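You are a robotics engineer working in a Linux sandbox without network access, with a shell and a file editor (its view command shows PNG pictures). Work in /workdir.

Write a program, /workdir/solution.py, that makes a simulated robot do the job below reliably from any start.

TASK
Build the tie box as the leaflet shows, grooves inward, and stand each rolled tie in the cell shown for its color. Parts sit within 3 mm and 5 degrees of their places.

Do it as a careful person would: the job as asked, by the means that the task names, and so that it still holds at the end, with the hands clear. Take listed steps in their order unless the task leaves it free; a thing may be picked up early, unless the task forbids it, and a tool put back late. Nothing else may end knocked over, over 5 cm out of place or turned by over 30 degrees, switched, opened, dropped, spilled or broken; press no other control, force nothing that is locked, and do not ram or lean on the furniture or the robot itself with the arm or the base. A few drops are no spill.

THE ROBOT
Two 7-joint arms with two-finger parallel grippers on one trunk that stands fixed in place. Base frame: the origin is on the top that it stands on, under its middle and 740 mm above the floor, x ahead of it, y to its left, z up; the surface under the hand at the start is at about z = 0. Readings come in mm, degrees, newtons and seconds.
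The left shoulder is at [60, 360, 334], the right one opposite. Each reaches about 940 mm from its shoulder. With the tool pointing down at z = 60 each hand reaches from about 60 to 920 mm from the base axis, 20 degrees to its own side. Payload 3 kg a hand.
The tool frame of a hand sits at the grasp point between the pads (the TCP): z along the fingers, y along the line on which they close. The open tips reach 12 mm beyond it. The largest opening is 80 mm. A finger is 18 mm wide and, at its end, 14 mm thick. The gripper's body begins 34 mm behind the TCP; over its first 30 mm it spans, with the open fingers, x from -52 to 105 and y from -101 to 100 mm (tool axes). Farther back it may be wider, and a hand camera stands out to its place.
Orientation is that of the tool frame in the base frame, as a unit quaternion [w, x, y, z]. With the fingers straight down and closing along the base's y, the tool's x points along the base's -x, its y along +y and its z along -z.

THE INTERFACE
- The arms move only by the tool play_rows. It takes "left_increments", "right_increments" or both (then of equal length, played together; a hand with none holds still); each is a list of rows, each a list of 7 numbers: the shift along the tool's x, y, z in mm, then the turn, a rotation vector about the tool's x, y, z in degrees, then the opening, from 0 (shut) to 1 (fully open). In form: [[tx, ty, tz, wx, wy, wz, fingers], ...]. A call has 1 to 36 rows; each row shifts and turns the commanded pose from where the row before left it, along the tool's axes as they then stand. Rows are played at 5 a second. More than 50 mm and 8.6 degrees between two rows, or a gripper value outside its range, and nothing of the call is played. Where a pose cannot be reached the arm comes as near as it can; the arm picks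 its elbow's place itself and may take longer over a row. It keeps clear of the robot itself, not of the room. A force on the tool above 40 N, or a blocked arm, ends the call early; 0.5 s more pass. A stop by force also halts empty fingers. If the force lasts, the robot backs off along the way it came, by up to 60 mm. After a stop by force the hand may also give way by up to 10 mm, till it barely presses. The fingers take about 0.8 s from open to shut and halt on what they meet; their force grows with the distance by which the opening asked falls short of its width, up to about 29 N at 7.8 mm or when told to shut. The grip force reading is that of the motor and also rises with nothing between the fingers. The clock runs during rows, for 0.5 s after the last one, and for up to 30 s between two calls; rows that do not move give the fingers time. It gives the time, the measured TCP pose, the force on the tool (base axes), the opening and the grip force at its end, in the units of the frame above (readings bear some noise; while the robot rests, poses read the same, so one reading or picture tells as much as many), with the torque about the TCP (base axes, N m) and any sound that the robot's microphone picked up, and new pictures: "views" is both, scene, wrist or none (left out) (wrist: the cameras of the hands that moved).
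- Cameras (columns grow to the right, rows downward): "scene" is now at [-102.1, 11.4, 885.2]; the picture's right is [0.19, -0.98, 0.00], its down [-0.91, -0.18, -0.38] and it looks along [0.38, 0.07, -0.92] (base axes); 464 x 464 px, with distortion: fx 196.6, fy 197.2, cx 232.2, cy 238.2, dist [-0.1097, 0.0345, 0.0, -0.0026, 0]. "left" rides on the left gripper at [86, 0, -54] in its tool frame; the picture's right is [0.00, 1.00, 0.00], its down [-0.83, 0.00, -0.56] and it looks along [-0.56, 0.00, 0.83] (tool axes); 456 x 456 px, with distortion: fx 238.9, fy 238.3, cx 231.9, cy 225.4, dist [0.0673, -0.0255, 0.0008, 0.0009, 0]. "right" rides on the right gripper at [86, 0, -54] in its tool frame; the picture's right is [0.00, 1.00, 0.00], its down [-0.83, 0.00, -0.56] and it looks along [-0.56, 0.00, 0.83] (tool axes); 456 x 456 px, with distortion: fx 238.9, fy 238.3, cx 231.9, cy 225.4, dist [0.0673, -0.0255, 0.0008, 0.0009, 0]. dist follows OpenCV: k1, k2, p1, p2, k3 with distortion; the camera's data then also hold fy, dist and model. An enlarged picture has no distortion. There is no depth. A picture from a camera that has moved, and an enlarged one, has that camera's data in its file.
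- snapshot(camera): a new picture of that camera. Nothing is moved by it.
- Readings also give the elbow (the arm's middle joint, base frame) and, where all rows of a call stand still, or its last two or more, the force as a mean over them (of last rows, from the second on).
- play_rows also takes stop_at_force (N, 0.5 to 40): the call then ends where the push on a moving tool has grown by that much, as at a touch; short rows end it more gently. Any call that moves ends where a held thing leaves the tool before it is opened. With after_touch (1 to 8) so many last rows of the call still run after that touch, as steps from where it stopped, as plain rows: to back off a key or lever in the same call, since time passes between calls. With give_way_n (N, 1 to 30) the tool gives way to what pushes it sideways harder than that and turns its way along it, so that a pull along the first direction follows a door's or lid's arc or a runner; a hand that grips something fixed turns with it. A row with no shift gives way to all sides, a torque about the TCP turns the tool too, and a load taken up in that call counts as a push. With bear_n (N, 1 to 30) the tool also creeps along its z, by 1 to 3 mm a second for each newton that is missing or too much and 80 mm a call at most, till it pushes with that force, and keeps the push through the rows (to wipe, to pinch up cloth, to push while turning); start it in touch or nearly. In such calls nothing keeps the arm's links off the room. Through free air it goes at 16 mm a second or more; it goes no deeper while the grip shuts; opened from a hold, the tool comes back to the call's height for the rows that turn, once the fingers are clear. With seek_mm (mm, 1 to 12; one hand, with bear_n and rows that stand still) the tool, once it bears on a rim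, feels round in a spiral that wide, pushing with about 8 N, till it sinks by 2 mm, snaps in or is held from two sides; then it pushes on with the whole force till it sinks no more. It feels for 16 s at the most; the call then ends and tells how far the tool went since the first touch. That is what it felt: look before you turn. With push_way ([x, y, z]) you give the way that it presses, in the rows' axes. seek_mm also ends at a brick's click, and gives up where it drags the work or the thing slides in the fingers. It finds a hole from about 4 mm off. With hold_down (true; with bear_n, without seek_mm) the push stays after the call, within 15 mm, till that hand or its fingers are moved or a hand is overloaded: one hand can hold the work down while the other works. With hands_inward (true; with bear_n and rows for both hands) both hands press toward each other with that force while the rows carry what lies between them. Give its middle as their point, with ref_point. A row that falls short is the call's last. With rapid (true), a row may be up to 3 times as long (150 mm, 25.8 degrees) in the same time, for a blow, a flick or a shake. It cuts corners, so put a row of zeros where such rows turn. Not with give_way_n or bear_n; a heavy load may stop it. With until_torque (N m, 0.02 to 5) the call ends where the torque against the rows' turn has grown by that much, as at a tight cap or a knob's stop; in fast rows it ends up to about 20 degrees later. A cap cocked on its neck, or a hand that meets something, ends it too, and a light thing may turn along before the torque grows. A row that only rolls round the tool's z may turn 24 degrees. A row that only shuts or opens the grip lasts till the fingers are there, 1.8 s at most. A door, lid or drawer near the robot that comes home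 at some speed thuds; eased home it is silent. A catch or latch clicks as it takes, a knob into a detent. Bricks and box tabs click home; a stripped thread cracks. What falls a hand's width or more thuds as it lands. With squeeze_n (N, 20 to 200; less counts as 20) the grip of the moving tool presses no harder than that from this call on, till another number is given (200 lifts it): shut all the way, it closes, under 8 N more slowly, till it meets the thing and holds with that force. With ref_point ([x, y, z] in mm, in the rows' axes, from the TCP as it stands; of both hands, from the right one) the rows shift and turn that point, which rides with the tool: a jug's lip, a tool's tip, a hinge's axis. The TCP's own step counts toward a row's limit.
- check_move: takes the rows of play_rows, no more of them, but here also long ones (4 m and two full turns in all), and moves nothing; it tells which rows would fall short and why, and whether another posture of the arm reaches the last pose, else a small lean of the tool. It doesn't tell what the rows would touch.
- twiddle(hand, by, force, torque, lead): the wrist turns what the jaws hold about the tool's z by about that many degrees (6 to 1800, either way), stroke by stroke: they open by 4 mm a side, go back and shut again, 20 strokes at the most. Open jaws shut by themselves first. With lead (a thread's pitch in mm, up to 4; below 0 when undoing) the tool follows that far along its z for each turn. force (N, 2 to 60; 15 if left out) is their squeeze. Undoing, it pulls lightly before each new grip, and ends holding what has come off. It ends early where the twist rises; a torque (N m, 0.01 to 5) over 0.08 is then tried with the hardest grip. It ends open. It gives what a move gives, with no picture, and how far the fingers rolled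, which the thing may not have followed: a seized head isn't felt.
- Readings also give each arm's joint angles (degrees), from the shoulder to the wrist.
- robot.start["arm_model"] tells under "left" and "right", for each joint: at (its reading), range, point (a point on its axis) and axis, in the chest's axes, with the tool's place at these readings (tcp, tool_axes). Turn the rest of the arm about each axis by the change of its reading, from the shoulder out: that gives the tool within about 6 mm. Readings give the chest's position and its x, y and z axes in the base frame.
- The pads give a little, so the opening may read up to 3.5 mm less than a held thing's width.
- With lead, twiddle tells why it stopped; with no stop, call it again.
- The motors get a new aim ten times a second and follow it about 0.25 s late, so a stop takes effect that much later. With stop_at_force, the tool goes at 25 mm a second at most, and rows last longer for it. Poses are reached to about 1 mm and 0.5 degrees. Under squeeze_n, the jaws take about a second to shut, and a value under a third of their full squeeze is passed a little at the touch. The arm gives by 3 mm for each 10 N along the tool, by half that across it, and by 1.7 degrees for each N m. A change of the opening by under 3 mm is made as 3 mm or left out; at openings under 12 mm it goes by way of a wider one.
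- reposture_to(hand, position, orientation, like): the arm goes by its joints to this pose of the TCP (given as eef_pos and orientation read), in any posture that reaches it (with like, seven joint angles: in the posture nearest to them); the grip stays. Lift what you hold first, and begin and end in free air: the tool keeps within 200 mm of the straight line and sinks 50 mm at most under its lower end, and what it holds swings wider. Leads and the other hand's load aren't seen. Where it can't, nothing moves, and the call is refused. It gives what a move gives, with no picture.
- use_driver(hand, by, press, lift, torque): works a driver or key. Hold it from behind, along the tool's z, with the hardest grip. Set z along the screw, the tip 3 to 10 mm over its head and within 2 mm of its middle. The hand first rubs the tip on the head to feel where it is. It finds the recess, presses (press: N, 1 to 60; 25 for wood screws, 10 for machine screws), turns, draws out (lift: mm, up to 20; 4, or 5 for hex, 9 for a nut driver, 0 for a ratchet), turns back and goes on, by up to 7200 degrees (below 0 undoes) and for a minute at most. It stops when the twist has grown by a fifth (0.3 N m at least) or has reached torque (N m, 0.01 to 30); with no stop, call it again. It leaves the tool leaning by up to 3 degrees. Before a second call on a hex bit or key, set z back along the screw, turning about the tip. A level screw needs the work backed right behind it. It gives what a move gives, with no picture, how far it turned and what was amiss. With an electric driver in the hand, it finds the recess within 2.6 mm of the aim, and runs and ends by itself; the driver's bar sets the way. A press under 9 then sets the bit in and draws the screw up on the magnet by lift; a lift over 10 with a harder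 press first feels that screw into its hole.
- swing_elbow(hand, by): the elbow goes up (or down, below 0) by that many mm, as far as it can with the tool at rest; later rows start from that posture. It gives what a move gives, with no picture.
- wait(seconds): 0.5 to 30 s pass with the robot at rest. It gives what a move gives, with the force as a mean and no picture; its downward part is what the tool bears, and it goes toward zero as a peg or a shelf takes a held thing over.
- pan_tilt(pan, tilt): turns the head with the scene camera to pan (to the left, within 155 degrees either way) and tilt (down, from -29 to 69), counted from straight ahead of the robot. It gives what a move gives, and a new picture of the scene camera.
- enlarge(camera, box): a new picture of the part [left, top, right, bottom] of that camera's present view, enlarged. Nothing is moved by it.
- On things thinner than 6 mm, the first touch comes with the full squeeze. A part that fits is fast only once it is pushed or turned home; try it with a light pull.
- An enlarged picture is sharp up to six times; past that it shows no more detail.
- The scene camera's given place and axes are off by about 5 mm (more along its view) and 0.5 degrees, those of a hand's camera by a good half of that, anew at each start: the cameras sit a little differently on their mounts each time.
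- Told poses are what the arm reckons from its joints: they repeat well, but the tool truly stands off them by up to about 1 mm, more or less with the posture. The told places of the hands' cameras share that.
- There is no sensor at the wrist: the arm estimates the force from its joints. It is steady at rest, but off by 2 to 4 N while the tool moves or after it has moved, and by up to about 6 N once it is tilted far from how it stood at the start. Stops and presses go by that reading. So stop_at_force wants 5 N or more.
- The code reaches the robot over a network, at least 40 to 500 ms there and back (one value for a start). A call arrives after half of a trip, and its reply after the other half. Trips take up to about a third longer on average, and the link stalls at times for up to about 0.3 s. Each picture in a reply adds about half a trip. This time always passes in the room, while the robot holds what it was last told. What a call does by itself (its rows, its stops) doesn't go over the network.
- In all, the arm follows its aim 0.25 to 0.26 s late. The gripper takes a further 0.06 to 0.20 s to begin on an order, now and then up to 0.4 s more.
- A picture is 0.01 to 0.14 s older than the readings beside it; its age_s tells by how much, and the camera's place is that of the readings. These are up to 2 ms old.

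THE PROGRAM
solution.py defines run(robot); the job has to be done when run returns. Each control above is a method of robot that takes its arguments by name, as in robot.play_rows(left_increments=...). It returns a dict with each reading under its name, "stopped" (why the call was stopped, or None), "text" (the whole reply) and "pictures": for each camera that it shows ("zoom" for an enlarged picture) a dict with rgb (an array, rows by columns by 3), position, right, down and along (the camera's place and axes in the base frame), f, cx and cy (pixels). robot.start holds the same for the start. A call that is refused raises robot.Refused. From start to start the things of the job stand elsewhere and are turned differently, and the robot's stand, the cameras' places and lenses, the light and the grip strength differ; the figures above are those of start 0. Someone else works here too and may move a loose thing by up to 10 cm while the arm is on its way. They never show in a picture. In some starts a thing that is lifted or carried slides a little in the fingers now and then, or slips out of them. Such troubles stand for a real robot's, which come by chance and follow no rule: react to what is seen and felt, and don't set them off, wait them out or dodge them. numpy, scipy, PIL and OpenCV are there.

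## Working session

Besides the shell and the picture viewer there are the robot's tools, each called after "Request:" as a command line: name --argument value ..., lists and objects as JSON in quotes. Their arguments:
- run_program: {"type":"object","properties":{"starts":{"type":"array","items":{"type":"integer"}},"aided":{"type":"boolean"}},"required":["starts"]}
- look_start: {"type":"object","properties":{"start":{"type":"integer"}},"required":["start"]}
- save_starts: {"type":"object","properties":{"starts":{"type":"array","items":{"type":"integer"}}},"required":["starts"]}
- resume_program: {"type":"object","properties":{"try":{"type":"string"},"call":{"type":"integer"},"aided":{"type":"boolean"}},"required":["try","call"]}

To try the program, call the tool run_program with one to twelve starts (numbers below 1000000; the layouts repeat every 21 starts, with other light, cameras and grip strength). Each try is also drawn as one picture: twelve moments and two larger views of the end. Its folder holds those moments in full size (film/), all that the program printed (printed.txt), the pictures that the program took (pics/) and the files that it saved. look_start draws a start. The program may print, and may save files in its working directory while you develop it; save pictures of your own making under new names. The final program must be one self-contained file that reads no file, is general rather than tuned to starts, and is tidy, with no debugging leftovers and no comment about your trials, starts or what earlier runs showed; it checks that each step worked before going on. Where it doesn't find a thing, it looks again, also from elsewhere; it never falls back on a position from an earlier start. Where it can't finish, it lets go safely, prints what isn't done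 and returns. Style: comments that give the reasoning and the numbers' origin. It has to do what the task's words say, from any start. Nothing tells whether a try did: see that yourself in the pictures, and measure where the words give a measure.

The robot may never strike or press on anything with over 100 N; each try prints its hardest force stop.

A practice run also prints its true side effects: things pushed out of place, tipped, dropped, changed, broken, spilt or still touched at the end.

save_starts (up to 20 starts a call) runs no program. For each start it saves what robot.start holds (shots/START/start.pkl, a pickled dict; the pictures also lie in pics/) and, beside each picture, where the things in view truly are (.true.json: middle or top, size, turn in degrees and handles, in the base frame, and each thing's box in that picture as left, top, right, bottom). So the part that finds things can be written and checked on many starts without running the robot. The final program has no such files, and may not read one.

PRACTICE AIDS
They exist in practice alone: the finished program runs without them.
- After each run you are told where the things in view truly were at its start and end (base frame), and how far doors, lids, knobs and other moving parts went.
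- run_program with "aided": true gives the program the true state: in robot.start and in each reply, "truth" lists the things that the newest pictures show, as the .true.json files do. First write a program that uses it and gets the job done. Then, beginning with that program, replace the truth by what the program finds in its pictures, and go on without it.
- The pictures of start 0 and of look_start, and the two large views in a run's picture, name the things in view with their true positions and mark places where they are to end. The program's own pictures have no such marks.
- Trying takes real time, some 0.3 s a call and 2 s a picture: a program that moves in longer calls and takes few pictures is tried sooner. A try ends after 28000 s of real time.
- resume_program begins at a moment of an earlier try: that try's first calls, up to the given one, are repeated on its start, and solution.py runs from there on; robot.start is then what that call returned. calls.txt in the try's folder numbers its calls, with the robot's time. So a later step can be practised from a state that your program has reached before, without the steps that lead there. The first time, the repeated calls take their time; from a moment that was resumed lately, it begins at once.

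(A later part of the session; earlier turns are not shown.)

```bash
cd /workdir && sed -n 1100,1130p runs/043_start77/log.txt | sed 's/left joints allow[^]]*]//' | cut -c1-420; grep -h 'passed its limit' runs/03*_start*/log.txt runs/04*_start*/log.txt | sed 's/[a-z]* joints allow[^]]*]//' | cut -c1-190
```

```text
SNAP 681 advance
===== white tie left 15 lean 0 [ 0.  0. 66.] [71.  35.5] [ 53.  16.  -3. 133.   1.  31.   4.] [ 41.  -6.   9. 153.   2.  34.  19.]
#682 t928 rows l 2 [307.4 108.  175.9] F [ 0.1 -2.5  0.9] T [ 0.16  0.15 -0.09] w 66.0  
#683 t930 rep l [398. -42. 121.] [ 51.  16.  -1. 132.   0.  32.   5.]  
#685 pic left [0, 0, 456, 456]
  locate white tie 0.61 True [398.  -42.5] [0.5 0.  0. ]
#686 pic left [100, 74, 363, 337]
  locate white tie 0.58 True [398.  -42.5] [0. 0. 0.]
#687 t932 rows l 1 [397.6 -42.9 120.9] F [ 1.3 -0.5  1. ] T [0.01 0.25 0.  ] w 66.0  
#688 t935 rows l 3 [398.2 -42.6  65.9] F [-0.1 -2.3  1.7] T [ 0.26  0.08 -0.03] w 66.0  
#689 t937 rows l 2 [398.2 -42.5  66. ] F [ 0.1 -1.8  1.4] T [0.22 0.09 0.  ] w 51.6  
gripped 51.6 [-0.14  0.14  0.    0.06 -0.15  0.03] [ 0.1 -1.8  1.4]
#690 t938 rows l 3 [397.8 -42.  120.6] F [-0.5 -0.9 -0.8] T [0.08 0.02 0.02] w 51.6  
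#691 t939 rep l [398. -42. 155.] [ 50.  12.  -0. 133.   0.  35.   5.] OFF 2.7 
#692 t940 rep l [326.  39. 176.] [ 42.  -6.   8. 153.   2.  34.  19.]  
#694 pic left [0, 0, 456, 456]
  box 0.90 3364 [-0.32 -0.05 -0.05 -0.05  0.06 -0.04] z -0.05 tilt 0.07
#695 t943 rows l 5 [326.6  38.8 137.7] F [ 0.7 -1.2  0.8] T [ 0.02  0.22 -0.1 ] w 51.6  
#696 pic left [0, 0, 456, 456]
  box 0.88 3572 [ 0.1  -0.15  0.07  0.    0.03 -0.02] z 0.02 tilt 0.09
#697 t948 rows l 10 [326.3  39.   84. ] F [ 0.5 -1.8  2.1] T [ 0.03  0.1  -0.02] w 51.6  stopped in row 10 (left hand): the force on the tool passed its limit at 40 N (the readings are from after the stop); the commanded pose is now the measured one STOP
LOWER 0.1 [ 0.5 -1.8  2.1] True
#698 t949 rows l 2 [326.3  39.   83.9] F [ 0.6 -2.1  1.8] T [ 0.04  0.11 -0.02] w 57.6  
#699 t950 rows l 5 [325.9  39.4 175.9] F [-0.1 -2.2  1.7] T [0.03 0.17 0.03] w 57.6  
#700 pic left [0, 0, 456, 456]
  box 0.90 3580 [-0.07 -0.03 -0.02 -0.01 -0.04  0.03] z -0.00 tilt 0.07
  seat white tie 0.97 True [-0.5  0.5 -0.   0.   0.  -0. ]
SNAP 700 advance
===== red tie right 24 lean 20 [ 0.    0.   68.05] [-71.  -35.5] [ 89.  16.  -3. 130.  18.  51.  28.] [ 77.  12.  -8. 129.  34.  41.  73.]
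#701 t953 rows r 2 [ 423.3 -391.6  454.2] F [ 2.4 -2.4  2.4] T [ 0.16  0.21 -0.06] w 66.0 right joints allow a turn about the tool's z of: [180.0, -270.0] 
#702 t955 rep l [502. 383. 251.] [ -8. -11.   6. 143.   1.  50.  12.]  
#381 t627 rep l [556. 435. 334.] [ 30.   9.  -6. 108.  16.  61. -69.] OFF 34.4 stopped (left hand): the force on the tool passed its limit at 96 N (the readings are from after the stop); the
<run_path>.Trouble: the left arm was stopped: stopped (left hand): the force on the tool passed its limit at 96 N (the readings are from after the stop); the commanded pose is now the measur
#598 t1066 rows r 4 [ 405.2 -140.6   12.7] F [ 0.2 -0.4  1.8] T [-0.08  0.2  -0.05] w 60.4  stopped in row 4 (right hand): the force on the tool passed its limit at 40 N (the readings are fr
#146 t272 rep l [375. 718. 730.] [-28. -24.  36.  58. -13.  81. -58.] OFF 40.9 stopped (left hand): the force on the tool passed its limit at 77 N (the readings are from after the stop); the
<run_path>.Trouble: the left arm was stopped: stopped (left hand): the force on the tool passed its limit at 77 N (the readings are from after the stop); the commanded pose is now the measur
#149 t278 rep l [370. 722. 726.] [-28. -24.  35.  60. -13.  80. -57.] OFF 40.9 stopped (left hand): the force on the tool passed its limit at 40 N (the readings are from after the stop); the
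<run_path>.Trouble: the left arm was stopped: stopped (left hand): the force on the tool passed its limit at 40 N (the readings are from after the stop); the commanded pose is now the measur
#152 t283 rep l [366. 724. 724.] [-28. -25.  34.  61. -13.  79. -56.] OFF 41.0 stopped (left hand): the force on the tool passed its limit at 51 N (the readings are from after the stop); the
<run_path>.Trouble: the left arm was stopped: stopped (left hand): the force on the tool passed its limit at 51 N (the readings are from after the stop); the commanded pose is now the measur
#155 t288 rep l [363. 726. 722.] [-29. -25.  33.  63. -14.  78. -55.] OFF 40.4 stopped (left hand): the force on the tool passed its limit at 40 N (the readings are from after the stop); the
<run_path>.Trouble: the left arm was stopped: stopped (left hand): the force on the tool passed its limit at 40 N (the readings are from after the stop); the commanded pose is now the measur
#697 t948 rows l 10 [326.3  39.   84. ] F [ 0.5 -1.8  2.1] T [ 0.03  0.1  -0.02] w 51.6  stopped in row 10 (left hand): the force on the tool passed its limit at 40 N (the readings are from 
```

```bash
cd /workdir && grep -l 'passed its limit' runs/03*_start*/log.txt; sed -n 148,354p src/b_arm.py
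```

```text
runs/030_start28/log.txt
runs/031_start25/log.txt
runs/033_start49/log.txt
    def unlike(self, q, others):
        """Under 1 if the posture, or the tool pose that it gives, is much like one of the others."""
        if not len(others):
            return np.full(q.shape[:-1], 1e3)
        joints = np.abs(q[..., None, :6] - others[:, :6]).max(-1) / 8
        D = self.tool(q)[..., None, :3, :] - self.tool(others)[:, :3]
        tool = np.maximum(norm(D[..., 3]) / 20, np.abs(D[..., :3]).max((-1, -2)) / np.radians(25))
        return np.minimum(joints, tool).min(-1)


# The scene camera's mast: a drum, a platform on it, and a pole that leans back by 11 degrees.
MAST = [block((-48, 48), (-48, 48), (0, 60), 48), block((-36, 36), (-36, 36), (0, 88), 20),
        block((-110, 74), (-23, 23), (86, 106)),
        block((-17, 17), (-17, 17), (0, 800), 12).moved(frame((-2, 0, 104), rot(1, -11)))]

# The arms keep away from the camera's head, from the mast's back, and from heights that no camera has looked at.
OUT_OF_BOUNDS = [block((-190, -50), (-60, 60), (820, 1500)), block((-1000, -110), (-5, 5), (0, 1500)),
                 block((-2000, 2000), (-2000, 2000), (930, 1500))]

ARM_GAP = 12     # least distance of the arm from anything; its spheres are good to about half of that
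HAND_GAP = 1.5   # least distance of the fingers from what stands beside the thing that they take


class Space:
    """Tells how freely one arm can stand and move among the things, with what its hand holds."""

    def __init__(self, arm, things, body, other_arm, width, load=None):
        self.arm, self.things, self.body, self.other_arm = arm, things, body, other_arm
        self.hand, self.shunned = hand_spheres(width), arm.refused
        self.load = np.zeros((0, 4)) if load is None else load

    @staticmethod
    def gap(centres, radii, solids):
        """The least distance of the spheres from the solids; beyond 45 mm it does not matter."""
        gaps = np.full(centres.shape[:-2], 1e3)
        low, high = (centres - radii[:, None]).reshape(-1, 3).min(0), (centres + radii[:, None]).reshape(-1, 3).max(0)
        middles, extents = np.array([solid.middle for solid in solids]), np.array([solid.extent for solid in solids])
        for solid in itertools.compress(solids, norm(np.maximum(np.abs(middles - middles.clip(low, high)) - extents, 0)) < 45):
            gaps = np.minimum(gaps, (solid.distance(centres) - radii).min(-1))
        return gaps

    @staticmethod
    def sphere_gap(centres, radii, others, other_radii):
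        squares = ((centres ** 2).sum(-1)[..., None] + (others ** 2).sum(-1)[..., None, :]
                   - 2 * centres @ np.swapaxes(others, -1, -2))
        return (np.sqrt(np.abs(squares)) - radii[:, None] - other_radii).min((-1, -2))

    def tool_spheres(self, T, with_load):
        spheres = np.vstack([self.hand, self.load]) if with_load else self.hand
        return spheres[:, :3] @ np.swapaxes(T[..., :3, :3], -1, -2) + T[..., None, :3, 3], spheres[:, 3]

    def hand_gap(self, T, with_load=True):
        """Distance of the hand at the pose or poses T from the things on the table."""
        return self.gap(*self.tool_spheres(T, with_load), self.things)

    def arm_gap(self, q):
        """Distance of the links from everything, and of the hand from the robot itself."""
        links = self.arm.link_centres(q)
        hand, hand_radii = self.tool_spheres(self.arm.tool(q), True)
        moving = slice(SHOULDER_SPHERES.stop, None)
        outer = np.concatenate([links[..., OUTER_SPHERES, :], hand], -2)
        outer_radii = np.r_[LINK_RADII[OUTER_SPHERES], hand_radii]
        whole, whole_radii = np.concatenate([links, hand], -2), np.r_[LINK_RADII + BERTHS, hand_radii + 10]
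        return np.min([
            self.gap(links[..., moving, :], LINK_RADII[moving], self.things + self.body),
            self.gap(hand, hand_radii, self.body) + 6,    # the hand's shape is known better
            self.gap(outer, outer_radii, self.arm.foot()) - 10,    # the robot keeps the arm about that much farther from itself
            self.sphere_gap(outer, outer_radii, links[..., INNER_SPHERES, :], LINK_RADII[INNER_SPHERES]) - 14,
            self.sphere_gap(hand, hand_radii, links[..., 12:17, :], LINK_RADII[12:17]) + 10,
            self.sphere_gap(whole, whole_radii, self.other_arm[:, :3], self.other_arm[:, 3]),
            ARM_GAP + 100 * (self.arm.unlike(q, self.shunned) - 1)], axis=0)

    def best_postures(self, T, count, near=None, limit=np.inf):
        """Up to `count` clearly different, clear postures for the tool pose T, with their costs under `limit`, best first."""
        q = self.arm.postures(T)
        cost = self.arm.strain(q)
        if near is not None and len(q):
            cost = cost + 0.1 * np.abs(q - near).max(1)
        order = np.argsort(cost)[:min(np.sum(cost < limit), 60)]
        q, cost = q[order], cost[order]
        if len(q):
            gap = self.arm_gap(q)
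            cost = np.where(gap > ARM_GAP, cost + 1.5 * np.maximum(35 - gap, 0), np.inf)
        chosen = []
        for i in np.argsort(cost):
            if cost[i] < limit and len(chosen) < count and all(np.abs(q[i] - c).max() > 15 for _, c in chosen):
                chosen.append((cost[i], q[i]))
        return chosen

    def way_down(self, T, lift, limit=np.inf):
        """How to come to the tool pose T along a line from `lift` higher up: (cost, posture there, pose there).

        The line is as steep as the pads' plane allows, or else it runs along the fingers.
        The cost is infinite if neither is possible at less than `limit`.
        """
        best = np.inf, None, None
        if T[2, 2] > -.2 or self.hand_gap(T, with_load=False) < HAND_GAP:
            return best
        steepest = (0, 0, 1) - T[2, 1] * T[:3, 1]
        for penalty, way in (0, steepest / max(steepest[2], .7)), (20, -T[:3, 2] / max(-T[2, 2], .7)):
            line = np.array([frame(way * lift * share) @ T for share in (1, .66, .33, 0)])
            gap = self.hand_gap(line, with_load=False).min()
            penalty += 3 * max(10 - gap, 0) + 60 * abs(T[2, 1])
            if gap < HAND_GAP or penalty > limit or self.gap(*self.tool_spheres(line, False), self.body).min() + 6 < ARM_GAP:
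                continue
            for least, q in self.best_postures(line[0], 3, None, limit - penalty):
                path = np.vstack([q, self.arm.follow(q, line[1:])]) if least + penalty < limit else np.nan
                if np.isfinite(path).all() and self.arm.slack(path).min() > 3:
                    arm_gap = self.arm_gap(path).min()
                    cost = self.arm.strain(path).max() + 1.5 * max(35 - arm_gap, 0) + penalty
                    if arm_gap > ARM_GAP and cost < limit:
                        best, limit = (cost, q, line[0]), cost
            if best[1] is not None or T[2, 2] < -.999:
                break
        return best

    def free_line(self, a, b, arm_gap, hand_gap):
        q = np.linspace(a, b, int(np.abs(b - a).max() / 1.5) + 2)
        return all(self.hand_gap(self.arm.tool(part)).min() > hand_gap and self.arm_gap(part).min() > arm_gap
                   for part in (q[::6], q))

    def arc(self, start, goal, height, inward):
        """Postures that lead the tool round the shoulder, with its lowest point at `height` or more.

        The arc is drawn in by the share `inward` at its middle.  Points of it that the arm cannot reach are left out.
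        """
        tools = self.arm.tool(np.array([start, goal]))
        centres, radii = self.tool_spheres(tools, True)
        lows = (centres[..., 2] - radii).min(1)
        a, b = (tools[:, :2, 3] - self.arm.shoulder[:2]) @ (1, 1j)
        path = [start]
        for share in np.linspace(0, 1, int(max(np.abs(goal - start).max() / 35, abs(b - a) / 140)) + 2):
            even = start + share * (goal - start)
            T = self.arm.tool(even)
            centres, radii = self.tool_spheres(T, True)
            at = a * (b / a) ** share * (1 - inward * np.sin(np.pi * share))
            T[:2, 3] = self.arm.shoulder[:2] + (at.real, at.imag)
            T[2, 3] += max(height, np.interp(share, (0, 1), lows)) - (centres[:, 2] - radii).min()
            q = self.arm.postures(T, 1.5)
            q = q[np.argsort(norm(q - even) + norm(q - path[-1]))[:30]]
            if len(q) and norm(q[0] - even) < 90 and (0 < share < 1 or norm(T[:3, 3] - tools[:, :3, 3]).min() > 10):
                path.append(q[np.argmin(np.arange(len(q)) + 3 * np.maximum(30 - self.arm_gap(q), 0))])
        return path[1:] + [goal]

    def route(self, start, goal):
        """Postures from start to goal between which all joints can turn evenly without touching anything, or None.

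        A part is carried just high enough to clear the ties, so that it does not fall far if it slips.
        """
        ends = np.array([start, goal])
        self.shunned = self.shunned[self.arm.unlike(self.shunned, ends) > 1.3]
        room = np.array([self.arm_gap(ends).min(), self.hand_gap(self.arm.tool(ends)).min()]) - 4
        for margins in (25, 25), (ARM_GAP, 10):
            def free(a, b):
                return self.free_line(a, b, *np.minimum(room, margins))

            if not len(self.load) and free(start, goal):
                return [goal]
            for height, inward in itertools.product((85, 115, 160, 230, 320), (0, .15, -.15, .3, -.4)):
                path = self.arc(start, goal, height, inward)
                if all(map(free, [start] + path, path)):
                    return path
            path = self.detour(start, goal, free)
            if path:
                return path
        return None

    def route_back(self, trail, goal):
        """A route that first leaves a narrow place the way the arm came, as far as that is still free."""
        back = [b for _, b in itertools.takewhile(lambda ends: self.free_line(*ends, 5, 5), zip(trail[::-1], trail[-2::-1]))]
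        onward = back and self.route(back[-1], goal)
        return onward and back + onward

    def detour(self, start, goal, free):
        """Grows a tree of postures from either end till they meet; stepping aside means mostly going up and over.

        The first branches lead the tool straight away, since chance hardly finds the way out of a narrow place.
        """
        random = np.random.default_rng(0)
        trees = [[[start]], [[goal]]]
        for tree, way in itertools.product(trees, np.vstack([(0, 0, 1), ring(circle(1, 8), (0, .7))])):
            branch = tree[0]
            for q in self.arm.follow(branch[0], [frame(way * mm) @ self.arm.tool(branch[0]) for mm in (40, 80, 130, 190)]):
                if not (self.arm.slack(q).min() > 3 and free(branch[-1], q)):
                    break
                branch = branch + [q]
                tree.append(branch)
        for attempt in range(1500):
            tree, other = trees[attempt % 2], trees[1 - attempt % 2]
            spread = 10 + attempt / 15
            aim = start + random.random() * (goal - start) + spread * random.normal((0, -.5, 0, -1, 0, 1.2, 0), 1)
            aim = np.clip(aim, self.arm.limits[:, 0] + 8, self.arm.limits[:, 1] - 8)
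            aim[3] = max(aim[3], 80)    # with a straighter elbow the joints tell the force on the tool poorly
            branch = min(tree, key=lambda path: norm(path[-1] - aim))
            aim = branch[-1] + (aim - branch[-1]) * min(1, random.choice((8, 20, 45)) / np.abs(aim - branch[-1]).max())
            if not free(branch[-1], aim):
                continue
            tree.append(branch + [aim])
            meeting = min(other, key=lambda path: norm(path[-1] - aim))
            if free(aim, meeting[-1]):
                path = (tree[-1] + meeting[::-1])[::-1 if attempt % 2 else 1]
                short = [0]
                while short[-1] < len(path) - 1:
                    short.append(next(j for j in range(len(path) - 1, short[-1], -1)
                                      if j == short[-1] + 1 or free(path[short[-1]], path[j])))
                return [path[j] for j in short[1:]]
        return None
```

Request:
run_program --starts '[84,85,86,87,88,89,90,91,92,93,94,95]'

```text
start 84: the program ran to its end; ended at 1233 s after 912 calls; force stops 0; side effects: none; picture: runs/044_start84/film.png
truly, at the start (base frame, mm): tie box base middle [250.0, 160.0, 16.0], turned -88.0 degrees; corner post middle [451.0, -249.0, 30.0], turned 171.0 degrees; corner post middle [42.0, 163.0, 30.0], turned -38.0 degrees; corner post middle [506.0, -265.0, 30.0], turned 143.0 degrees; corner post middle [431.0, -12.0, 30.0], turned 69.0 degrees; long wall middle [268.0, 572.0, 33.0], turned 24.0 degrees; long wall middle [283.0, 539.0, 33.0], turned 24.0 degrees; long divider middle [298.0, 506.0, 31.0], turned 24.0 degrees; short wall middle [312.0, 474.0, 33.0], turned 24.0 degrees; short wall middle [327.0, 441.0, 33.0], turned 24.0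 degrees; cross divider middle [342.0, 408.0, 31.0], turned 24.0 degrees; cross divider middle [357.0, 375.0, 31.0], turned 24.0 degrees; red silk tie middle [372.0, -37.0, 38.0], turned -178.0 degrees; blue silk tie middle [214.0, -342.0, 38.0], turned 130.0 degrees; yellow silk tie middle [200.0, -96.0, 38.0], turned 9.0 degrees; green silk tie middle [351.0, -130.0, 38.0], turned 119.0 degrees
truly, at the end (base frame, mm): tie box base middle [272.0, 129.0, 16.0], turned -87.0 degrees; corner post middle [339.0, 242.0, 48.0], turned -177.0 degrees; corner post middle [192.0, 233.0, 48.0], turned -87.0 degrees; corner post middle [206.0, 16.0, 48.0], turned 4.0 degrees; corner post middle [351.0, 25.0, 48.0], turned 93.0 degrees; long wall middle [345.0, 134.0, 43.0], turned 93.0 degrees; long wall middle [198.0, 125.0, 43.0], turned -87.0 degrees; long divider middle [271.0, 130.0, 41.0], turned -87.0 degrees; short wall middle [265.0, 238.0, 43.0], turned -177.0 degrees; short wall middle [278.0, 20.0, 43.0], turned 4.0 degrees; cross divider middle [269.0, 165.0, 41.0], turned 4.0 degrees; cross divider middle [273.0, 94.0, 41.0], turned 3.0 degrees; red silk tie middle [230.0, 197.0, 56.0], turned 155.0 degrees; blue silk tie middle [235.0, 126.0, 56.0], turned -31.0 degrees; yellow silk tie middle [240.0, 55.0, 56.0], turned -32.0 degrees; green silk tie middle [302.0, 202.0, 56.0], turned 152.0 degrees
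the right arm was stopped: stopped in row 3 (right hand): the held thing left the tool; the commanded pose is now the measured one; looking again
the left arm was stopped: stopped (left hand): the held thing left the tool; the commanded pose is now the measured one; looking again
the right arm was stopped: stopped in row 3 (right hand): the held thing left the tool; the commanded pose is now the measured one; looking again
The box is built and each tie stands in its cell.

start 85: the program ran to its end; ended at 1128 s after 759 calls; force stops 0; side effects: none; picture: runs/044_start85/film.png
truly, at the start (base frame, mm): tie box base middle [248.0, 124.0, 16.0], turned -113.0 degrees; corner post middle [271.0, -78.0, 30.0], turned -92.0 degrees; corner post middle [399.0, -108.0, 30.0], turned -172.0 degrees; corner post middle [94.0, -98.0, 30.0], turned 119.0 degrees; corner post middle [231.0, -146.0, 30.0], turned -16.0 degrees; long wall middle [276.0, 550.0, 33.0], turned -9.0 degrees; long wall middle [271.0, 515.0, 33.0], turned -9.0 degrees; long divider middle [265.0, 479.0, 31.0], turned -9.0 degrees; short wall middle [259.0, 444.0, 33.0], turned -9.0 degrees; short wall middle [254.0, 408.0, 33.0], turned -9.0 degrees; cross divider middle [248.0, 372.0, 31.0], turned -9.0 degrees; cross divider middle [242.0, 337.0, 31.0], turned -9.0 degrees; red silk tie middle [515.0, -304.0, 38.0], turned -62.0 degrees; blue silk tie middle [261.0, -331.0, 38.0], turned -110.0 degrees; yellow silk tie middle [415.0, -275.0, 38.0], turned 18.0 degrees; green silk tie middle [444.0, -43.0, 38.0], turned -171.0 degrees
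truly, at the end (base frame, mm): tie box base middle [282.0, 145.0, 16.0], turned -114.0 degrees; corner post middle [259.0, 274.0, 48.0], turned -114.0 degrees; corner post middle [171.0, 75.0, 48.0], turned -24.0 degrees; corner post middle [392.0, 215.0, 48.0], turned 159.0 degrees; corner post middle [305.0, 16.0, 48.0], turned 66.0 degrees; long wall middle [215.0, 175.0, 43.0], turned -114.0 degrees; long wall middle [348.0, 115.0, 43.0], turned 66.0 degrees; long divider middle [282.0, 145.0, 41.0], turned -114.0 degrees; short wall middle [326.0, 244.0, 43.0], turned 156.0 degrees; short wall middle [237.0, 46.0, 43.0], turned -24.0 degrees; cross divider middle [268.0, 112.0, 41.0], turned -24.0 degrees; cross divider middle [296.0, 178.0, 41.0], turned 156.0 degrees; red silk tie middle [278.0, 225.0, 56.0], turned -56.0 degrees; blue silk tie middle [248.0, 159.0, 56.0], turned 151.0 degrees; yellow silk tie middle [220.0, 95.0, 56.0], turned 69.0 degrees; green silk tie middle [342.0, 196.0, 56.0], turned 0.0 degrees
the left arm was stopped: stopped in row 3 (left hand): the held thing left the tool; the commanded pose is now the measured one; looking again
the left arm was stopped: stopped (left hand): the held thing left the tool; the commanded pose is now the measured one; looking again
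the left arm cannot go there: it falls short; looking again
the left arm cannot go there: it falls short; looking again
The box is built and each tie stands in its cell.

start 86: the program ran to its end; ended at 1153 s after 771 calls; force stops 0; side effects: none; picture: runs/044_start86/film.png
truly, at the start (base frame, mm): tie box base middle [281.0, 215.0, 16.0], turned -97.0 degrees; corner post middle [419.0, 96.0, 30.0], turned 21.0 degrees; corner post middle [44.0, 165.0, 30.0], turned 89.0 degrees; corner post middle [301.0, -216.0, 30.0], turned 149.0 degrees; corner post middle [405.0, -29.0, 30.0], turned -80.0 degrees; long wall middle [360.0, 601.0, 33.0], turned -34.0 degrees; long wall middle [340.0, 571.0, 33.0], turned -34.0 degrees; long divider middle [320.0, 541.0, 31.0], turned -34.0 degrees; short wall middle [299.0, 511.0, 33.0], turned -34.0 degrees; short wall middle [279.0, 481.0, 33.0], turned -34.0 degrees; cross divider middle [259.0, 452.0, 31.0], turned -34.0 degrees; cross divider middle [239.0, 422.0, 31.0], turned -34.0 degrees; red silk tie middle [234.0, -325.0, 38.0], turned 16.0 degrees; blue silk tie middle [104.0, -47.0, 38.0], turned -120.0 degrees; yellow silk tie middle [268.0, -111.0, 38.0], turned -99.0 degrees; green silk tie middle [161.0, -160.0, 38.0], turned -88.0 degrees
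truly, at the end (base frame, mm): tie box base middle [309.0, 188.0, 16.0], turned -97.0 degrees; corner post middle [394.0, 287.0, 48.0], turned 175.0 degrees; corner post middle [224.0, 88.0, 48.0], turned -7.0 degrees; corner post middle [249.0, 304.0, 48.0], turned -99.0 degrees; corner post middle [369.0, 71.0, 48.0], turned 83.0 degrees; long wall middle [382.0, 179.0, 43.0], turned 83.0 degrees; long wall middle [236.0, 196.0, 43.0], turned -96.0 degrees; long divider middle [310.0, 188.0, 41.0], turned -97.0 degrees; short wall middle [297.0, 79.0, 43.0], turned -7.0 degrees; short wall middle [322.0, 295.0, 43.0], turned 174.0 degrees; cross divider middle [305.0, 152.0, 41.0], turned 173.0 degrees; cross divider middle [314.0, 223.0, 41.0], turned -7.0 degrees; red silk tie middle [282.0, 262.0, 56.0], turned -66.0 degrees; blue silk tie middle [275.0, 191.0, 56.0], turned -127.0 degrees; yellow silk tie middle [265.0, 121.0, 56.0], turned -76.0 degrees; green silk tie middle [352.0, 253.0, 56.0], turned -80.0 degrees
the left arm was stopped: stopped (left hand): the held thing left the tool; the commanded pose is now the measured one; looking again
The box is built and each tie stands in its cell.

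start 87: the program ran to its end; ended at 1182 s after 877 calls; force stops 0; side effects: none; picture: runs/044_start87/film.png
truly, at the start (base frame, mm): tie box base middle [301.0, 207.0, 16.0], turned -93.0 degrees; corner post middle [436.0, -73.0, 30.0], turned -50.0 degrees; corner post middle [442.0, 67.0, 30.0], turned 140.0 degrees; corner post middle [410.0, -194.0, 30.0], turned 65.0 degrees; corner post middle [45.0, -80.0, 30.0], turned -57.0 degrees; long wall middle [201.0, 629.0, 33.0], turned 21.0 degrees; long wall middle [214.0, 596.0, 33.0], turned 21.0 degrees; long divider middle [226.0, 562.0, 31.0], turned 21.0 degrees; short wall middle [239.0, 528.0, 33.0], turned 21.0 degrees; short wall middle [252.0, 494.0, 33.0], turned 21.0 degrees; cross divider middle [264.0, 461.0, 31.0], turned 21.0 degrees; cross divider middle [277.0, 427.0, 31.0], turned 21.0 degrees; red silk tie middle [267.0, -266.0, 38.0], turned -169.0 degrees; blue silk tie middle [113.0, 238.0, 38.0], turned 173.0 degrees; yellow silk tie middle [508.0, -152.0, 38.0], turned -142.0 degrees; green silk tie middle [137.0, -31.0, 38.0], turned 176.0 degrees
truly, at the end (base frame, mm): tie box base middle [317.0, 182.0, 16.0], turned -93.0 degrees; corner post middle [238.0, 77.0, 48.0], turned -3.0 degrees; corner post middle [394.0, 288.0, 48.0], turned 176.0 degrees; corner post middle [249.0, 295.0, 48.0], turned -93.0 degrees; corner post middle [384.0, 70.0, 48.0], turned 87.0 degrees; long wall middle [389.0, 178.0, 43.0], turned 88.0 degrees; long wall middle [243.0, 185.0, 43.0], turned -93.0 degrees; long divider middle [315.0, 181.0, 41.0], turned -93.0 degrees; short wall middle [321.0, 292.0, 43.0], turned 177.0 degrees; short wall middle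 [310.0, 74.0, 43.0], turned -3.0 degrees; cross divider middle [314.0, 146.0, 41.0], turned -3.0 degrees; cross divider middle [317.0, 217.0, 41.0], turned 177.0 degrees; red silk tie middle [283.0, 255.0, 56.0], turned 144.0 degrees; blue silk tie middle [280.0, 184.0, 56.0], turned 111.0 degrees; yellow silk tie middle [278.0, 113.0, 56.0], turned -55.0 degrees; green silk tie middle [355.0, 252.0, 56.0], turned 24.0 degrees
the left arm was stopped: stopped (left hand): the held thing left the tool; the commanded pose is now the measured one; looking again
The box is built and each tie stands in its cell.

start 88: the program ran to its end; ended at 800 s after 636 calls; force stops 0; side effects: none; picture: runs/044_start88/film.png
truly, at the start (base frame, mm): tie box base middle [318.0, 212.0, 16.0], turned -88.0 degrees; corner post middle [407.0, -114.0, 30.0], turned -167.0 degrees; corner post middle [272.0, -42.0, 30.0], turned -171.0 degrees; corner post middle [213.0, -21.0, 30.0], turned -129.0 degrees; corner post middle [101.0, 155.0, 30.0], turned 9.0 degrees; long wall middle [263.0, 585.0, 33.0], turned 33.0 degrees; long wall middle [282.0, 555.0, 33.0], turned 33.0 degrees; long divider middle [302.0, 525.0, 31.0], turned 33.0 degrees; short wall middle [322.0, 495.0, 33.0], turned 33.0 degrees; short wall middle [342.0, 464.0, 33.0], turned 33.0 degrees; cross divider middle [361.0, 434.0, 31.0], turned 33.0 degrees; cross divider middle [381.0, 404.0, 31.0], turned 33.0 degrees; red silk tie middle [346.0, -48.0, 38.0], turned 69.0 degrees; blue silk tie middle [308.0, -141.0, 38.0], turned 153.0 degrees; yellow silk tie middle [539.0, 13.0, 38.0], turned -39.0 degrees; green silk tie middle [200.0, -255.0, 38.0], turned 132.0 degrees
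truly, at the end (base frame, mm): tie box base middle [318.0, 212.0, 16.0], turned -88.0 degrees; corner post middle [241.0, 318.0, 48.0], turned -90.0 degrees; corner post middle [388.0, 322.0, 48.0], turned -178.0 degrees; corner post middle [394.0, 105.0, 48.0], turned 92.0 degrees; corner post middle [248.0, 101.0, 48.0], turned 2.0 degrees; long wall middle [391.0, 214.0, 43.0], turned 92.0 degrees; long wall middle [244.0, 209.0, 43.0], turned -88.0 degrees; long divider middle [317.0, 211.0, 41.0], turned -88.0 degrees; short wall middle [314.0, 320.0, 43.0], turned -178.0 degrees; short wall middle [320.0, 103.0, 43.0], turned 2.0 degrees; cross divider middle [318.0, 176.0, 41.0], turned 2.0 degrees; cross divider middle [316.0, 247.0, 41.0], turned 2.0 degrees; red silk tie middle [278.0, 282.0, 56.0], turned 160.0 degrees; blue silk tie middle [282.0, 210.0, 56.0], turned 79.0 degrees; yellow silk tie middle [283.0, 139.0, 56.0], turned 157.0 degrees; green silk tie middle [350.0, 282.0, 56.0], turned 178.0 degrees
The box is built and each tie stands in its cell.

start 89: the program ran to its end; ended at 958 s after 643 calls; force stops 0; side effects: none; picture: runs/044_start89/film.png
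truly, at the start (base frame, mm): tie box base middle [280.0, -91.0, 16.0], turned 88.0 degrees; corner post middle [358.0, -259.0, 30.0], turned -169.0 degrees; corner post middle [372.0, -596.0, 30.0], turned 54.0 degrees; corner post middle [197.0, -294.0, 30.0], turned 174.0 degrees; long wall middle [363.0, 317.0, 33.0], turned 1.0 degrees; long wall middle [363.0, 281.0, 33.0], turned 1.0 degrees; long divider middle [364.0, 245.0, 31.0], turned 1.0 degrees; short wall middle [364.0, 209.0, 33.0], turned 1.0 degrees; short wall middle [364.0, 173.0, 33.0], turned 1.0 degrees; cross divider middle [365.0, 137.0, 31.0], turned 1.0 degrees; cross divider middle [365.0, 101.0, 31.0], turned 1.0 degrees; red silk tie middle [338.0, -430.0, 38.0], turned 62.0 degrees; blue silk tie middle [310.0, -527.0, 38.0], turned 180.0 degrees; green silk tie middle [514.0, -392.0, 38.0], turned -153.0 degrees; purple silk tie middle [32.0, -196.0, 38.0], turned -142.0 degrees; leaflet middle [605.0, -118.0, 133.0], turned -93.0 degrees
truly, at the end (base frame, mm): tie box base middle [281.0, -91.0, 16.0], turned 88.0 degrees; corner post middle [203.0, -197.0, 48.0], turned -3.0 degrees; corner post middle [212.0, 20.0, 48.0], turned -93.0 degrees; corner post middle [350.0, -202.0, 48.0], turned 88.0 degrees; corner post middle [358.0, 15.0, 48.0], turned 178.0 degrees; long wall middle [207.0, -88.0, 43.0], turned -92.0 degrees; long wall middle [354.0, -94.0, 43.0], turned 88.0 degrees; long divider middle [280.0, -91.0, 41.0], turned 88.0 degrees; short wall middle [284.0, 18.0, 43.0], turned 178.0 degrees; short wall middle [277.0, -199.0, 43.0], turned -2.0 degrees; cross divider middle [281.0, -56.0, 41.0], turned -2.0 degrees; cross divider middle [279.0, -126.0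, 41.0], turned -2.0 degrees; red silk tie middle [312.0, -163.0, 56.0], turned 120.0 degrees; blue silk tie middle [316.0, -93.0, 56.0], turned -17.0 degrees; yellow silk tie middle [319.0, -21.0, 56.0], turned -77.0 degrees; green silk tie middle [243.0, -160.0, 56.0], turned -20.0 degrees
The box is built and each tie stands in its cell.

start 90: the program ran to its end; ended at 908 s after 697 calls; force stops 0; side effects: none; picture: runs/044_start90/film.png
truly, at the start (base frame, mm): tie box base middle [304.0, 212.0, 16.0], turned -87.0 degrees; corner post middle [211.0, -11.0, 30.0], turned 21.0 degrees; corner post middle [340.0, -160.0, 30.0], turned -55.0 degrees; corner post middle [523.0, -200.0, 30.0], turned -52.0 degrees; corner post middle [175.0, 145.0, 30.0], turned 31.0 degrees; long wall middle [253.0, 629.0, 33.0], turned 8.0 degrees; long wall middle [259.0, 594.0, 33.0], turned 8.0 degrees; long divider middle [264.0, 558.0, 31.0], turned 8.0 degrees; short wall middle [269.0, 523.0, 33.0], turned 8.0 degrees; short wall middle [274.0, 487.0, 33.0], turned 8.0 degrees; cross divider middle [280.0, 451.0, 31.0], turned 8.0 degrees; cross divider middle [285.0, 416.0, 31.0], turned 8.0 degrees; red silk tie middle [233.0, -163.0, 38.0], turned -165.0 degrees; blue silk tie middle [55.0, 205.0, 38.0], turned -150.0 degrees; yellow silk tie middle [195.0, -293.0, 38.0], turned 56.0 degrees; green silk tie middle [65.0, -122.0, 38.0], turned 121.0 degrees
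truly, at the end (base frame, mm): tie box base middle [339.0, 192.0, 16.0], turned -86.0 degrees; corner post middle [274.0, 79.0, 48.0], turned 4.0 degrees; corner post middle [420.0, 90.0, 48.0], turned 94.0 degrees; corner post middle [258.0, 295.0, 48.0], turned -86.0 degrees; corner post middle [404.0, 306.0, 48.0], turned -175.0 degrees; long wall middle [412.0, 198.0, 43.0], turned 94.0 degrees; long wall middle [265.0, 187.0, 43.0], turned -86.0 degrees; long divider middle [339.0, 192.0, 41.0], turned -86.0 degrees; short wall middle [346.0, 84.0, 43.0], turned 4.0 degrees; short wall middle [331.0, 301.0, 43.0], turned -176.0 degrees; cross divider middle [336.0, 228.0, 41.0], turned 4.0 degrees; cross divider middle [341.0, 157.0, 41.0], turned 4.0 degrees; red silk tie middle [297.0, 261.0, 56.0], turned 108.0 degrees; blue silk tie middle [302.0, 190.0, 56.0], turned 163.0 degrees; yellow silk tie middle [308.0, 120.0, 56.0], turned -90.0 degrees; green silk tie middle [369.0, 265.0, 56.0], turned -175.0 degrees
the right arm was stopped: stopped in row 3 (right hand): the held thing left the tool; the commanded pose is now the measured one; looking again
the right arm was stopped: stopped (right hand): the held thing left the tool; the commanded pose is now the measured one; looking again
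The box is built and each tie stands in its cell.

start 91: the program ran to its end; ended at 1143 s after 752 calls; force stops 0; side effects: none; picture: runs/044_start91/film.png
truly, at the start (base frame, mm): tie box base middle [254.0, 289.0, 16.0], turned -78.0 degrees; corner post middle [184.0, 95.0, 30.0], turned -39.0 degrees; corner post middle [184.0, 21.0, 30.0], turned 171.0 degrees; corner post middle [286.0, -144.0, 30.0], turned 84.0 degrees; corner post middle [160.0, -93.0, 30.0], turned -109.0 degrees; long divider middle [184.0, 622.0, 31.0], turned 34.0 degrees; short wall middle [205.0, 592.0, 33.0], turned 34.0 degrees; short wall middle [225.0, 562.0, 33.0], turned 34.0 degrees; cross divider middle [245.0, 532.0, 31.0], turned 34.0 degrees; cross divider middle [265.0, 503.0, 31.0], turned 34.0 degrees; red silk tie middle [247.0, -31.0, 38.0], turned -110.0 degrees; blue silk tie middle [341.0, 32.0, 38.0], turned 159.0 degrees; yellow silk tie middle [424.0, -79.0, 38.0], turned 74.0 degrees; green silk tie middle [255.0, -267.0, 38.0], turned -157.0 degrees; purple silk tie middle [113.0, -224.0, 38.0], turned 144.0 degrees; white silk tie middle [85.0, 151.0, 38.0], turned 142.0 degrees
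truly, at the end (base frame, mm): tie box base middle [296.0, 128.0, 16.0], turned -77.0 degrees; corner post middle [200.0, 217.0, 48.0], turned -79.0 degrees; corner post middle [343.0, 251.0, 48.0], turned -166.0 degrees; corner post middle [249.0, 6.0, 48.0], turned 13.0 degrees; corner post middle [392.0, 39.0, 48.0], turned 103.0 degrees; long wall middle [367.0, 144.0, 43.0], turned 103.0 degrees; long wall middle [225.0, 111.0, 43.0], turned -77.0 degrees; long divider middle [296.0, 128.0, 41.0], turned -77.0 degrees; short wall middle [321.0, 22.0, 43.0], turned 13.0 degrees; short wall middle [271.0, 233.0, 43.0], turned -167.0 degrees; cross divider middle [288.0, 162.0, 41.0], turned 13.0 degrees; cross divider middle [305.0, 93.0, 41.0], turned 13.0 degrees; red silk tie middle [245.0, 189.0, 56.0], turned -97.0 degrees; blue silk tie middle [261.0, 119.0, 56.0], turned -54.0 degrees; yellow silk tie middle [278.0, 51.0, 56.0], turned 72.0 degrees; green silk tie middle [315.0, 206.0, 56.0], turned 126.0 degrees
The box is built and each tie stands in its cell.

start 92: the program ran to its end; ended at 1001 s after 683 calls; force stops 0; side effects: none; picture: runs/044_start92/film.png
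truly, at the start (base frame, mm): tie box base middle [269.0, 156.0, 16.0], turned 175.0 degrees; corner post middle [433.0, -231.0, 30.0], turned -118.0 degrees; corner post middle [297.0, -1.0, 30.0], turned 159.0 degrees; corner post middle [119.0, 22.0, 30.0], turned 17.0 degrees; corner post middle [288.0, -392.0, 30.0], turned 43.0 degrees; long wall middle [424.0, 529.0, 33.0], turned -20.0 degrees; long wall middle [411.0, 495.0, 33.0], turned -20.0 degrees; long divider middle [399.0, 461.0, 31.0], turned -20.0 degrees; short wall middle [387.0, 427.0, 33.0], turned -20.0 degrees; short wall middle [375.0, 393.0, 33.0], turned -20.0 degrees; cross divider middle [363.0, 359.0, 31.0], turned -20.0 degrees; cross divider middle [351.0, 325.0, 31.0], turned -20.0 degrees; red silk tie middle [198.0, 6.0, 38.0], turned -172.0 degrees; blue silk tie middle [280.0, -143.0, 38.0], turned -106.0 degrees; yellow silk tie middle [498.0, -323.0, 38.0], turned 97.0 degrees; green silk tie middle [48.0, -224.0, 38.0], turned 170.0 degrees
truly, at the end (base frame, mm): tie box base middle [305.0, 135.0, 16.0], turned 176.0 degrees; corner post middle [191.0, 71.0, 48.0], turned -4.0 degrees; corner post middle [418.0, 200.0, 48.0], turned 174.0 degrees; corner post middle [202.0, 216.0, 48.0], turned -94.0 degrees; corner post middle [407.0, 54.0, 48.0], turned 86.0 degrees; long wall middle [309.0, 209.0, 43.0], turned 176.0 degrees; long wall middle [299.0, 63.0, 43.0], turned -4.0 degrees; long divider middle [304.0, 136.0, 41.0], turned -4.0 degrees; short wall middle [196.0, 143.0, 43.0], turned -94.0 degrees; short wall middle [412.0, 128.0, 43.0], turned 86.0 degrees; cross divider middle [268.0, 138.0, 41.0], turned -94.0 degrees; cross divider middle [339.0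, 134.0, 41.0], turned 86.0 degrees; red silk tie middle [378.0, 166.0, 56.0], turned -85.0 degrees; blue silk tie middle [307.0, 171.0, 56.0], turned -5.0 degrees; yellow silk tie middle [236.0, 176.0, 56.0], turned -57.0 degrees; green silk tie middle [373.0, 96.0, 56.0], turned -134.0 degrees
the left arm cannot go there: it falls short; looking again
the left arm cannot go there: it falls short; looking again
The box is built and each tie stands in its cell.

start 93: the program ran to its end; ended at 977 s after 646 calls; force stops 0; side effects: none; picture: runs/044_start93/film.png
truly, at the start (base frame, mm): tie box base middle [302.0, 27.0, 16.0], turned 5.0 degrees; corner post middle [435.0, -203.0, 30.0], turned 166.0 degrees; corner post middle [348.0, -307.0, 30.0], turned 1.0 degrees; corner post middle [234.0, -122.0, 30.0], turned -108.0 degrees; long wall middle [301.0, 388.0, 33.0], turned -25.0 degrees; long wall middle [286.0, 355.0, 33.0], turned -25.0 degrees; long divider middle [271.0, 322.0, 31.0], turned -25.0 degrees; short wall middle [256.0, 290.0, 33.0], turned -25.0 degrees; short wall middle [241.0, 257.0, 33.0], turned -25.0 degrees; cross divider middle [226.0, 224.0, 31.0], turned -25.0 degrees; cross divider middle [211.0, 191.0, 31.0], turned -25.0 degrees; red silk tie middle [497.0, -274.0, 38.0], turned 8.0 degrees; blue silk tie middle [346.0, -156.0, 38.0], turned 148.0 degrees; yellow silk tie middle [280.0, -338.0, 38.0], turned 2.0 degrees; green silk tie middle [479.0, -379.0, 38.0], turned 98.0 degrees; purple silk tie middle [51.0, -164.0, 38.0], turned -15.0 degrees
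truly, at the end (base frame, mm): tie box base middle [302.0, 27.0, 16.0], turned 5.0 degrees; corner post middle [188.0, 90.0, 48.0], turned -85.0 degrees; corner post middle [417.0, -36.0, 48.0], turned 95.0 degrees; corner post middle [200.0, -55.0, 48.0], turned 5.0 degrees; corner post middle [404.0, 110.0, 48.0], turned -175.0 degrees; long wall middle [308.0, -46.0, 43.0], turned 5.0 degrees; long wall middle [296.0, 100.0, 43.0], turned -175.0 degrees; long divider middle [302.0, 27.0, 41.0], turned -175.0 degrees; short wall middle [411.0, 37.0, 43.0], turned 95.0 degrees; short wall middle [194.0, 17.0, 43.0], turned -85.0 degrees; cross divider middle [337.0, 31.0, 41.0], turned -85.0 degrees; cross divider middle [267.0, 24.0, 41.0], turned -85.0 degrees; red silk tie middle [234.0, -14.0, 56.0], turned -61.0 degrees; blue silk tie middle [305.0, -9.0, 56.0], turned -88.0 degrees; yellow silk tie middle [376.0, -3.0, 56.0], turned -82.0 degrees; green silk tie middle [229.0, 56.0, 56.0], turned -122.0 degrees
the right arm was stopped: stopped (right hand): the held thing left the tool; the commanded pose is now the measured one; looking again
The box is built and each tie stands in its cell.

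start 94: the program ran to its end; ended at 1153 s after 828 calls; force stops 0; side effects: none; picture: runs/044_start94/film.png
truly, at the start (base frame, mm): tie box base middle [270.0, 206.0, 16.0], turned -97.0 degrees; corner post middle [256.0, -5.0, 30.0], turned 164.0 degrees; corner post middle [438.0, -53.0, 30.0], turned 95.0 degrees; corner post middle [86.0, 183.0, 30.0], turned -39.0 degrees; corner post middle [222.0, -165.0, 30.0], turned 162.0 degrees; long wall middle [419.0, 611.0, 33.0], turned -14.0 degrees; long wall middle [411.0, 576.0, 33.0], turned -14.0 degrees; long divider middle [402.0, 541.0, 31.0], turned -14.0 degrees; short wall middle [393.0, 506.0, 33.0], turned -14.0 degrees; short wall middle [384.0, 471.0, 33.0], turned -14.0 degrees; cross divider middle [375.0, 436.0, 31.0], turned -14.0 degrees; cross divider middle [366.0, 401.0, 31.0], turned -14.0 degrees; red silk tie middle [212.0, -276.0, 38.0], turned -179.0 degrees; blue silk tie middle [144.0, 1.0, 38.0], turned 104.0 degrees; yellow silk tie middle [349.0, -314.0, 38.0], turned 135.0 degrees; green silk tie middle [300.0, -211.0, 38.0], turned 54.0 degrees
truly, at the end (base frame, mm): tie box base middle [301.0, 179.0, 16.0], turned -97.0 degrees; corner post middle [386.0, 279.0, 48.0], turned 173.0 degrees; corner post middle [241.0, 296.0, 48.0], turned -98.0 degrees; corner post middle [216.0, 80.0, 48.0], turned -6.0 degrees; corner post middle [361.0, 63.0, 48.0], turned 84.0 degrees; long wall middle [374.0, 170.0, 43.0], turned 84.0 degrees; long wall middle [228.0, 187.0, 43.0], turned -96.0 degrees; long divider middle [300.0, 179.0, 41.0], turned -96.0 degrees; short wall middle [313.0, 288.0, 43.0], turned 174.0 degrees; short wall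 middle [289.0, 71.0, 43.0], turned -7.0 degrees; cross divider middle [305.0, 214.0, 41.0], turned -7.0 degrees; cross divider middle [296.0, 143.0, 41.0], turned -7.0 degrees; red silk tie middle [273.0, 254.0, 56.0], turned 51.0 degrees; blue silk tie middle [265.0, 184.0, 56.0], turned -83.0 degrees; yellow silk tie middle [257.0, 113.0, 56.0], turned 159.0 degrees; green silk tie middle [344.0, 245.0, 56.0], turned 78.0 degrees
the left arm was stopped: stopped (left hand): the held thing left the tool; the commanded pose is now the measured one; looking again
cannot hand the short wall over; looking again
The box is built and each tie stands in its cell.

start 95: the program ran to its end; ended at 1376 s after 852 calls; force stops 0; side effects: none; picture: runs/044_start95/film.png
truly, at the start (base frame, mm): tie box base middle [296.0, 228.0, 16.0], turned -7.0 degrees; corner post middle [443.0, 0.0, 30.0], turned 79.0 degrees; corner post middle [126.0, 102.0, 30.0], turned -77.0 degrees; corner post middle [188.0, 34.0, 30.0], turned -146.0 degrees; long wall middle [312.0, 594.0, 33.0], turned -2.0 degrees; long wall middle [311.0, 558.0, 33.0], turned -2.0 degrees; long divider middle [310.0, 522.0, 31.0], turned -2.0 degrees; short wall middle [309.0, 486.0, 33.0], turned -2.0 degrees; short wall middle [308.0, 450.0, 33.0], turned -2.0 degrees; cross divider middle [306.0, 414.0, 31.0], turned -2.0 degrees; cross divider middle [305.0, 378.0, 31.0], turned -2.0 degrees; red silk tie middle [348.0, 32.0, 38.0], turned 157.0 degrees; blue silk tie middle [101.0, -191.0, 38.0], turned -11.0 degrees; yellow silk tie middle [277.0, -178.0, 38.0], turned -12.0 degrees; green silk tie middle [232.0, -308.0, 38.0], turned -43.0 degrees; purple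 silk tie middle [212.0, -42.0, 38.0], turned 98.0 degrees
truly, at the end (base frame, mm): tie box base middle [330.0, 214.0, 16.0], turned -5.0 degrees; corner post middle [444.0, 278.0, 48.0], turned 174.0 degrees; corner post middle [227.0, 297.0, 48.0], turned -95.0 degrees; corner post middle [215.0, 151.0, 48.0], turned -5.0 degrees; corner post middle [432.0, 133.0, 48.0], turned 85.0 degrees; long wall middle [335.0, 288.0, 43.0], turned 175.0 degrees; long wall middle [323.0, 142.0, 43.0], turned -5.0 degrees; long divider middle [329.0, 215.0, 41.0], turned -5.0 degrees; short wall middle [438.0, 206.0, 43.0], turned 85.0 degrees; short wall middle [221.0, 224.0, 43.0], turned -95.0 degrees; cross divider middle [365.0, 212.0, 41.0], turned -95.0 degrees; cross divider middle [294.0, 219.0, 41.0], turned -95.0 degrees; red silk tie middle [255.0, 185.0, 56.0], turned -108.0 degrees; blue silk tie middle [326.0, 178.0, 56.0], turned -121.0 degrees; yellow silk tie middle [398.0, 174.0, 56.0], turned 43.0 degrees; green silk tie middle [262.0, 256.0, 56.0], turned -123.0 degrees
the left arm was stopped: stopped in row 4 (left hand): the held thing left the tool; the commanded pose is now the measured one; looking again
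the short wall does not go home; looking again
the right arm was stopped: stopped (right hand): the held thing left the tool; the commanded pose is now the measured one; looking again
The box is built and each tie stands in its cell.
```

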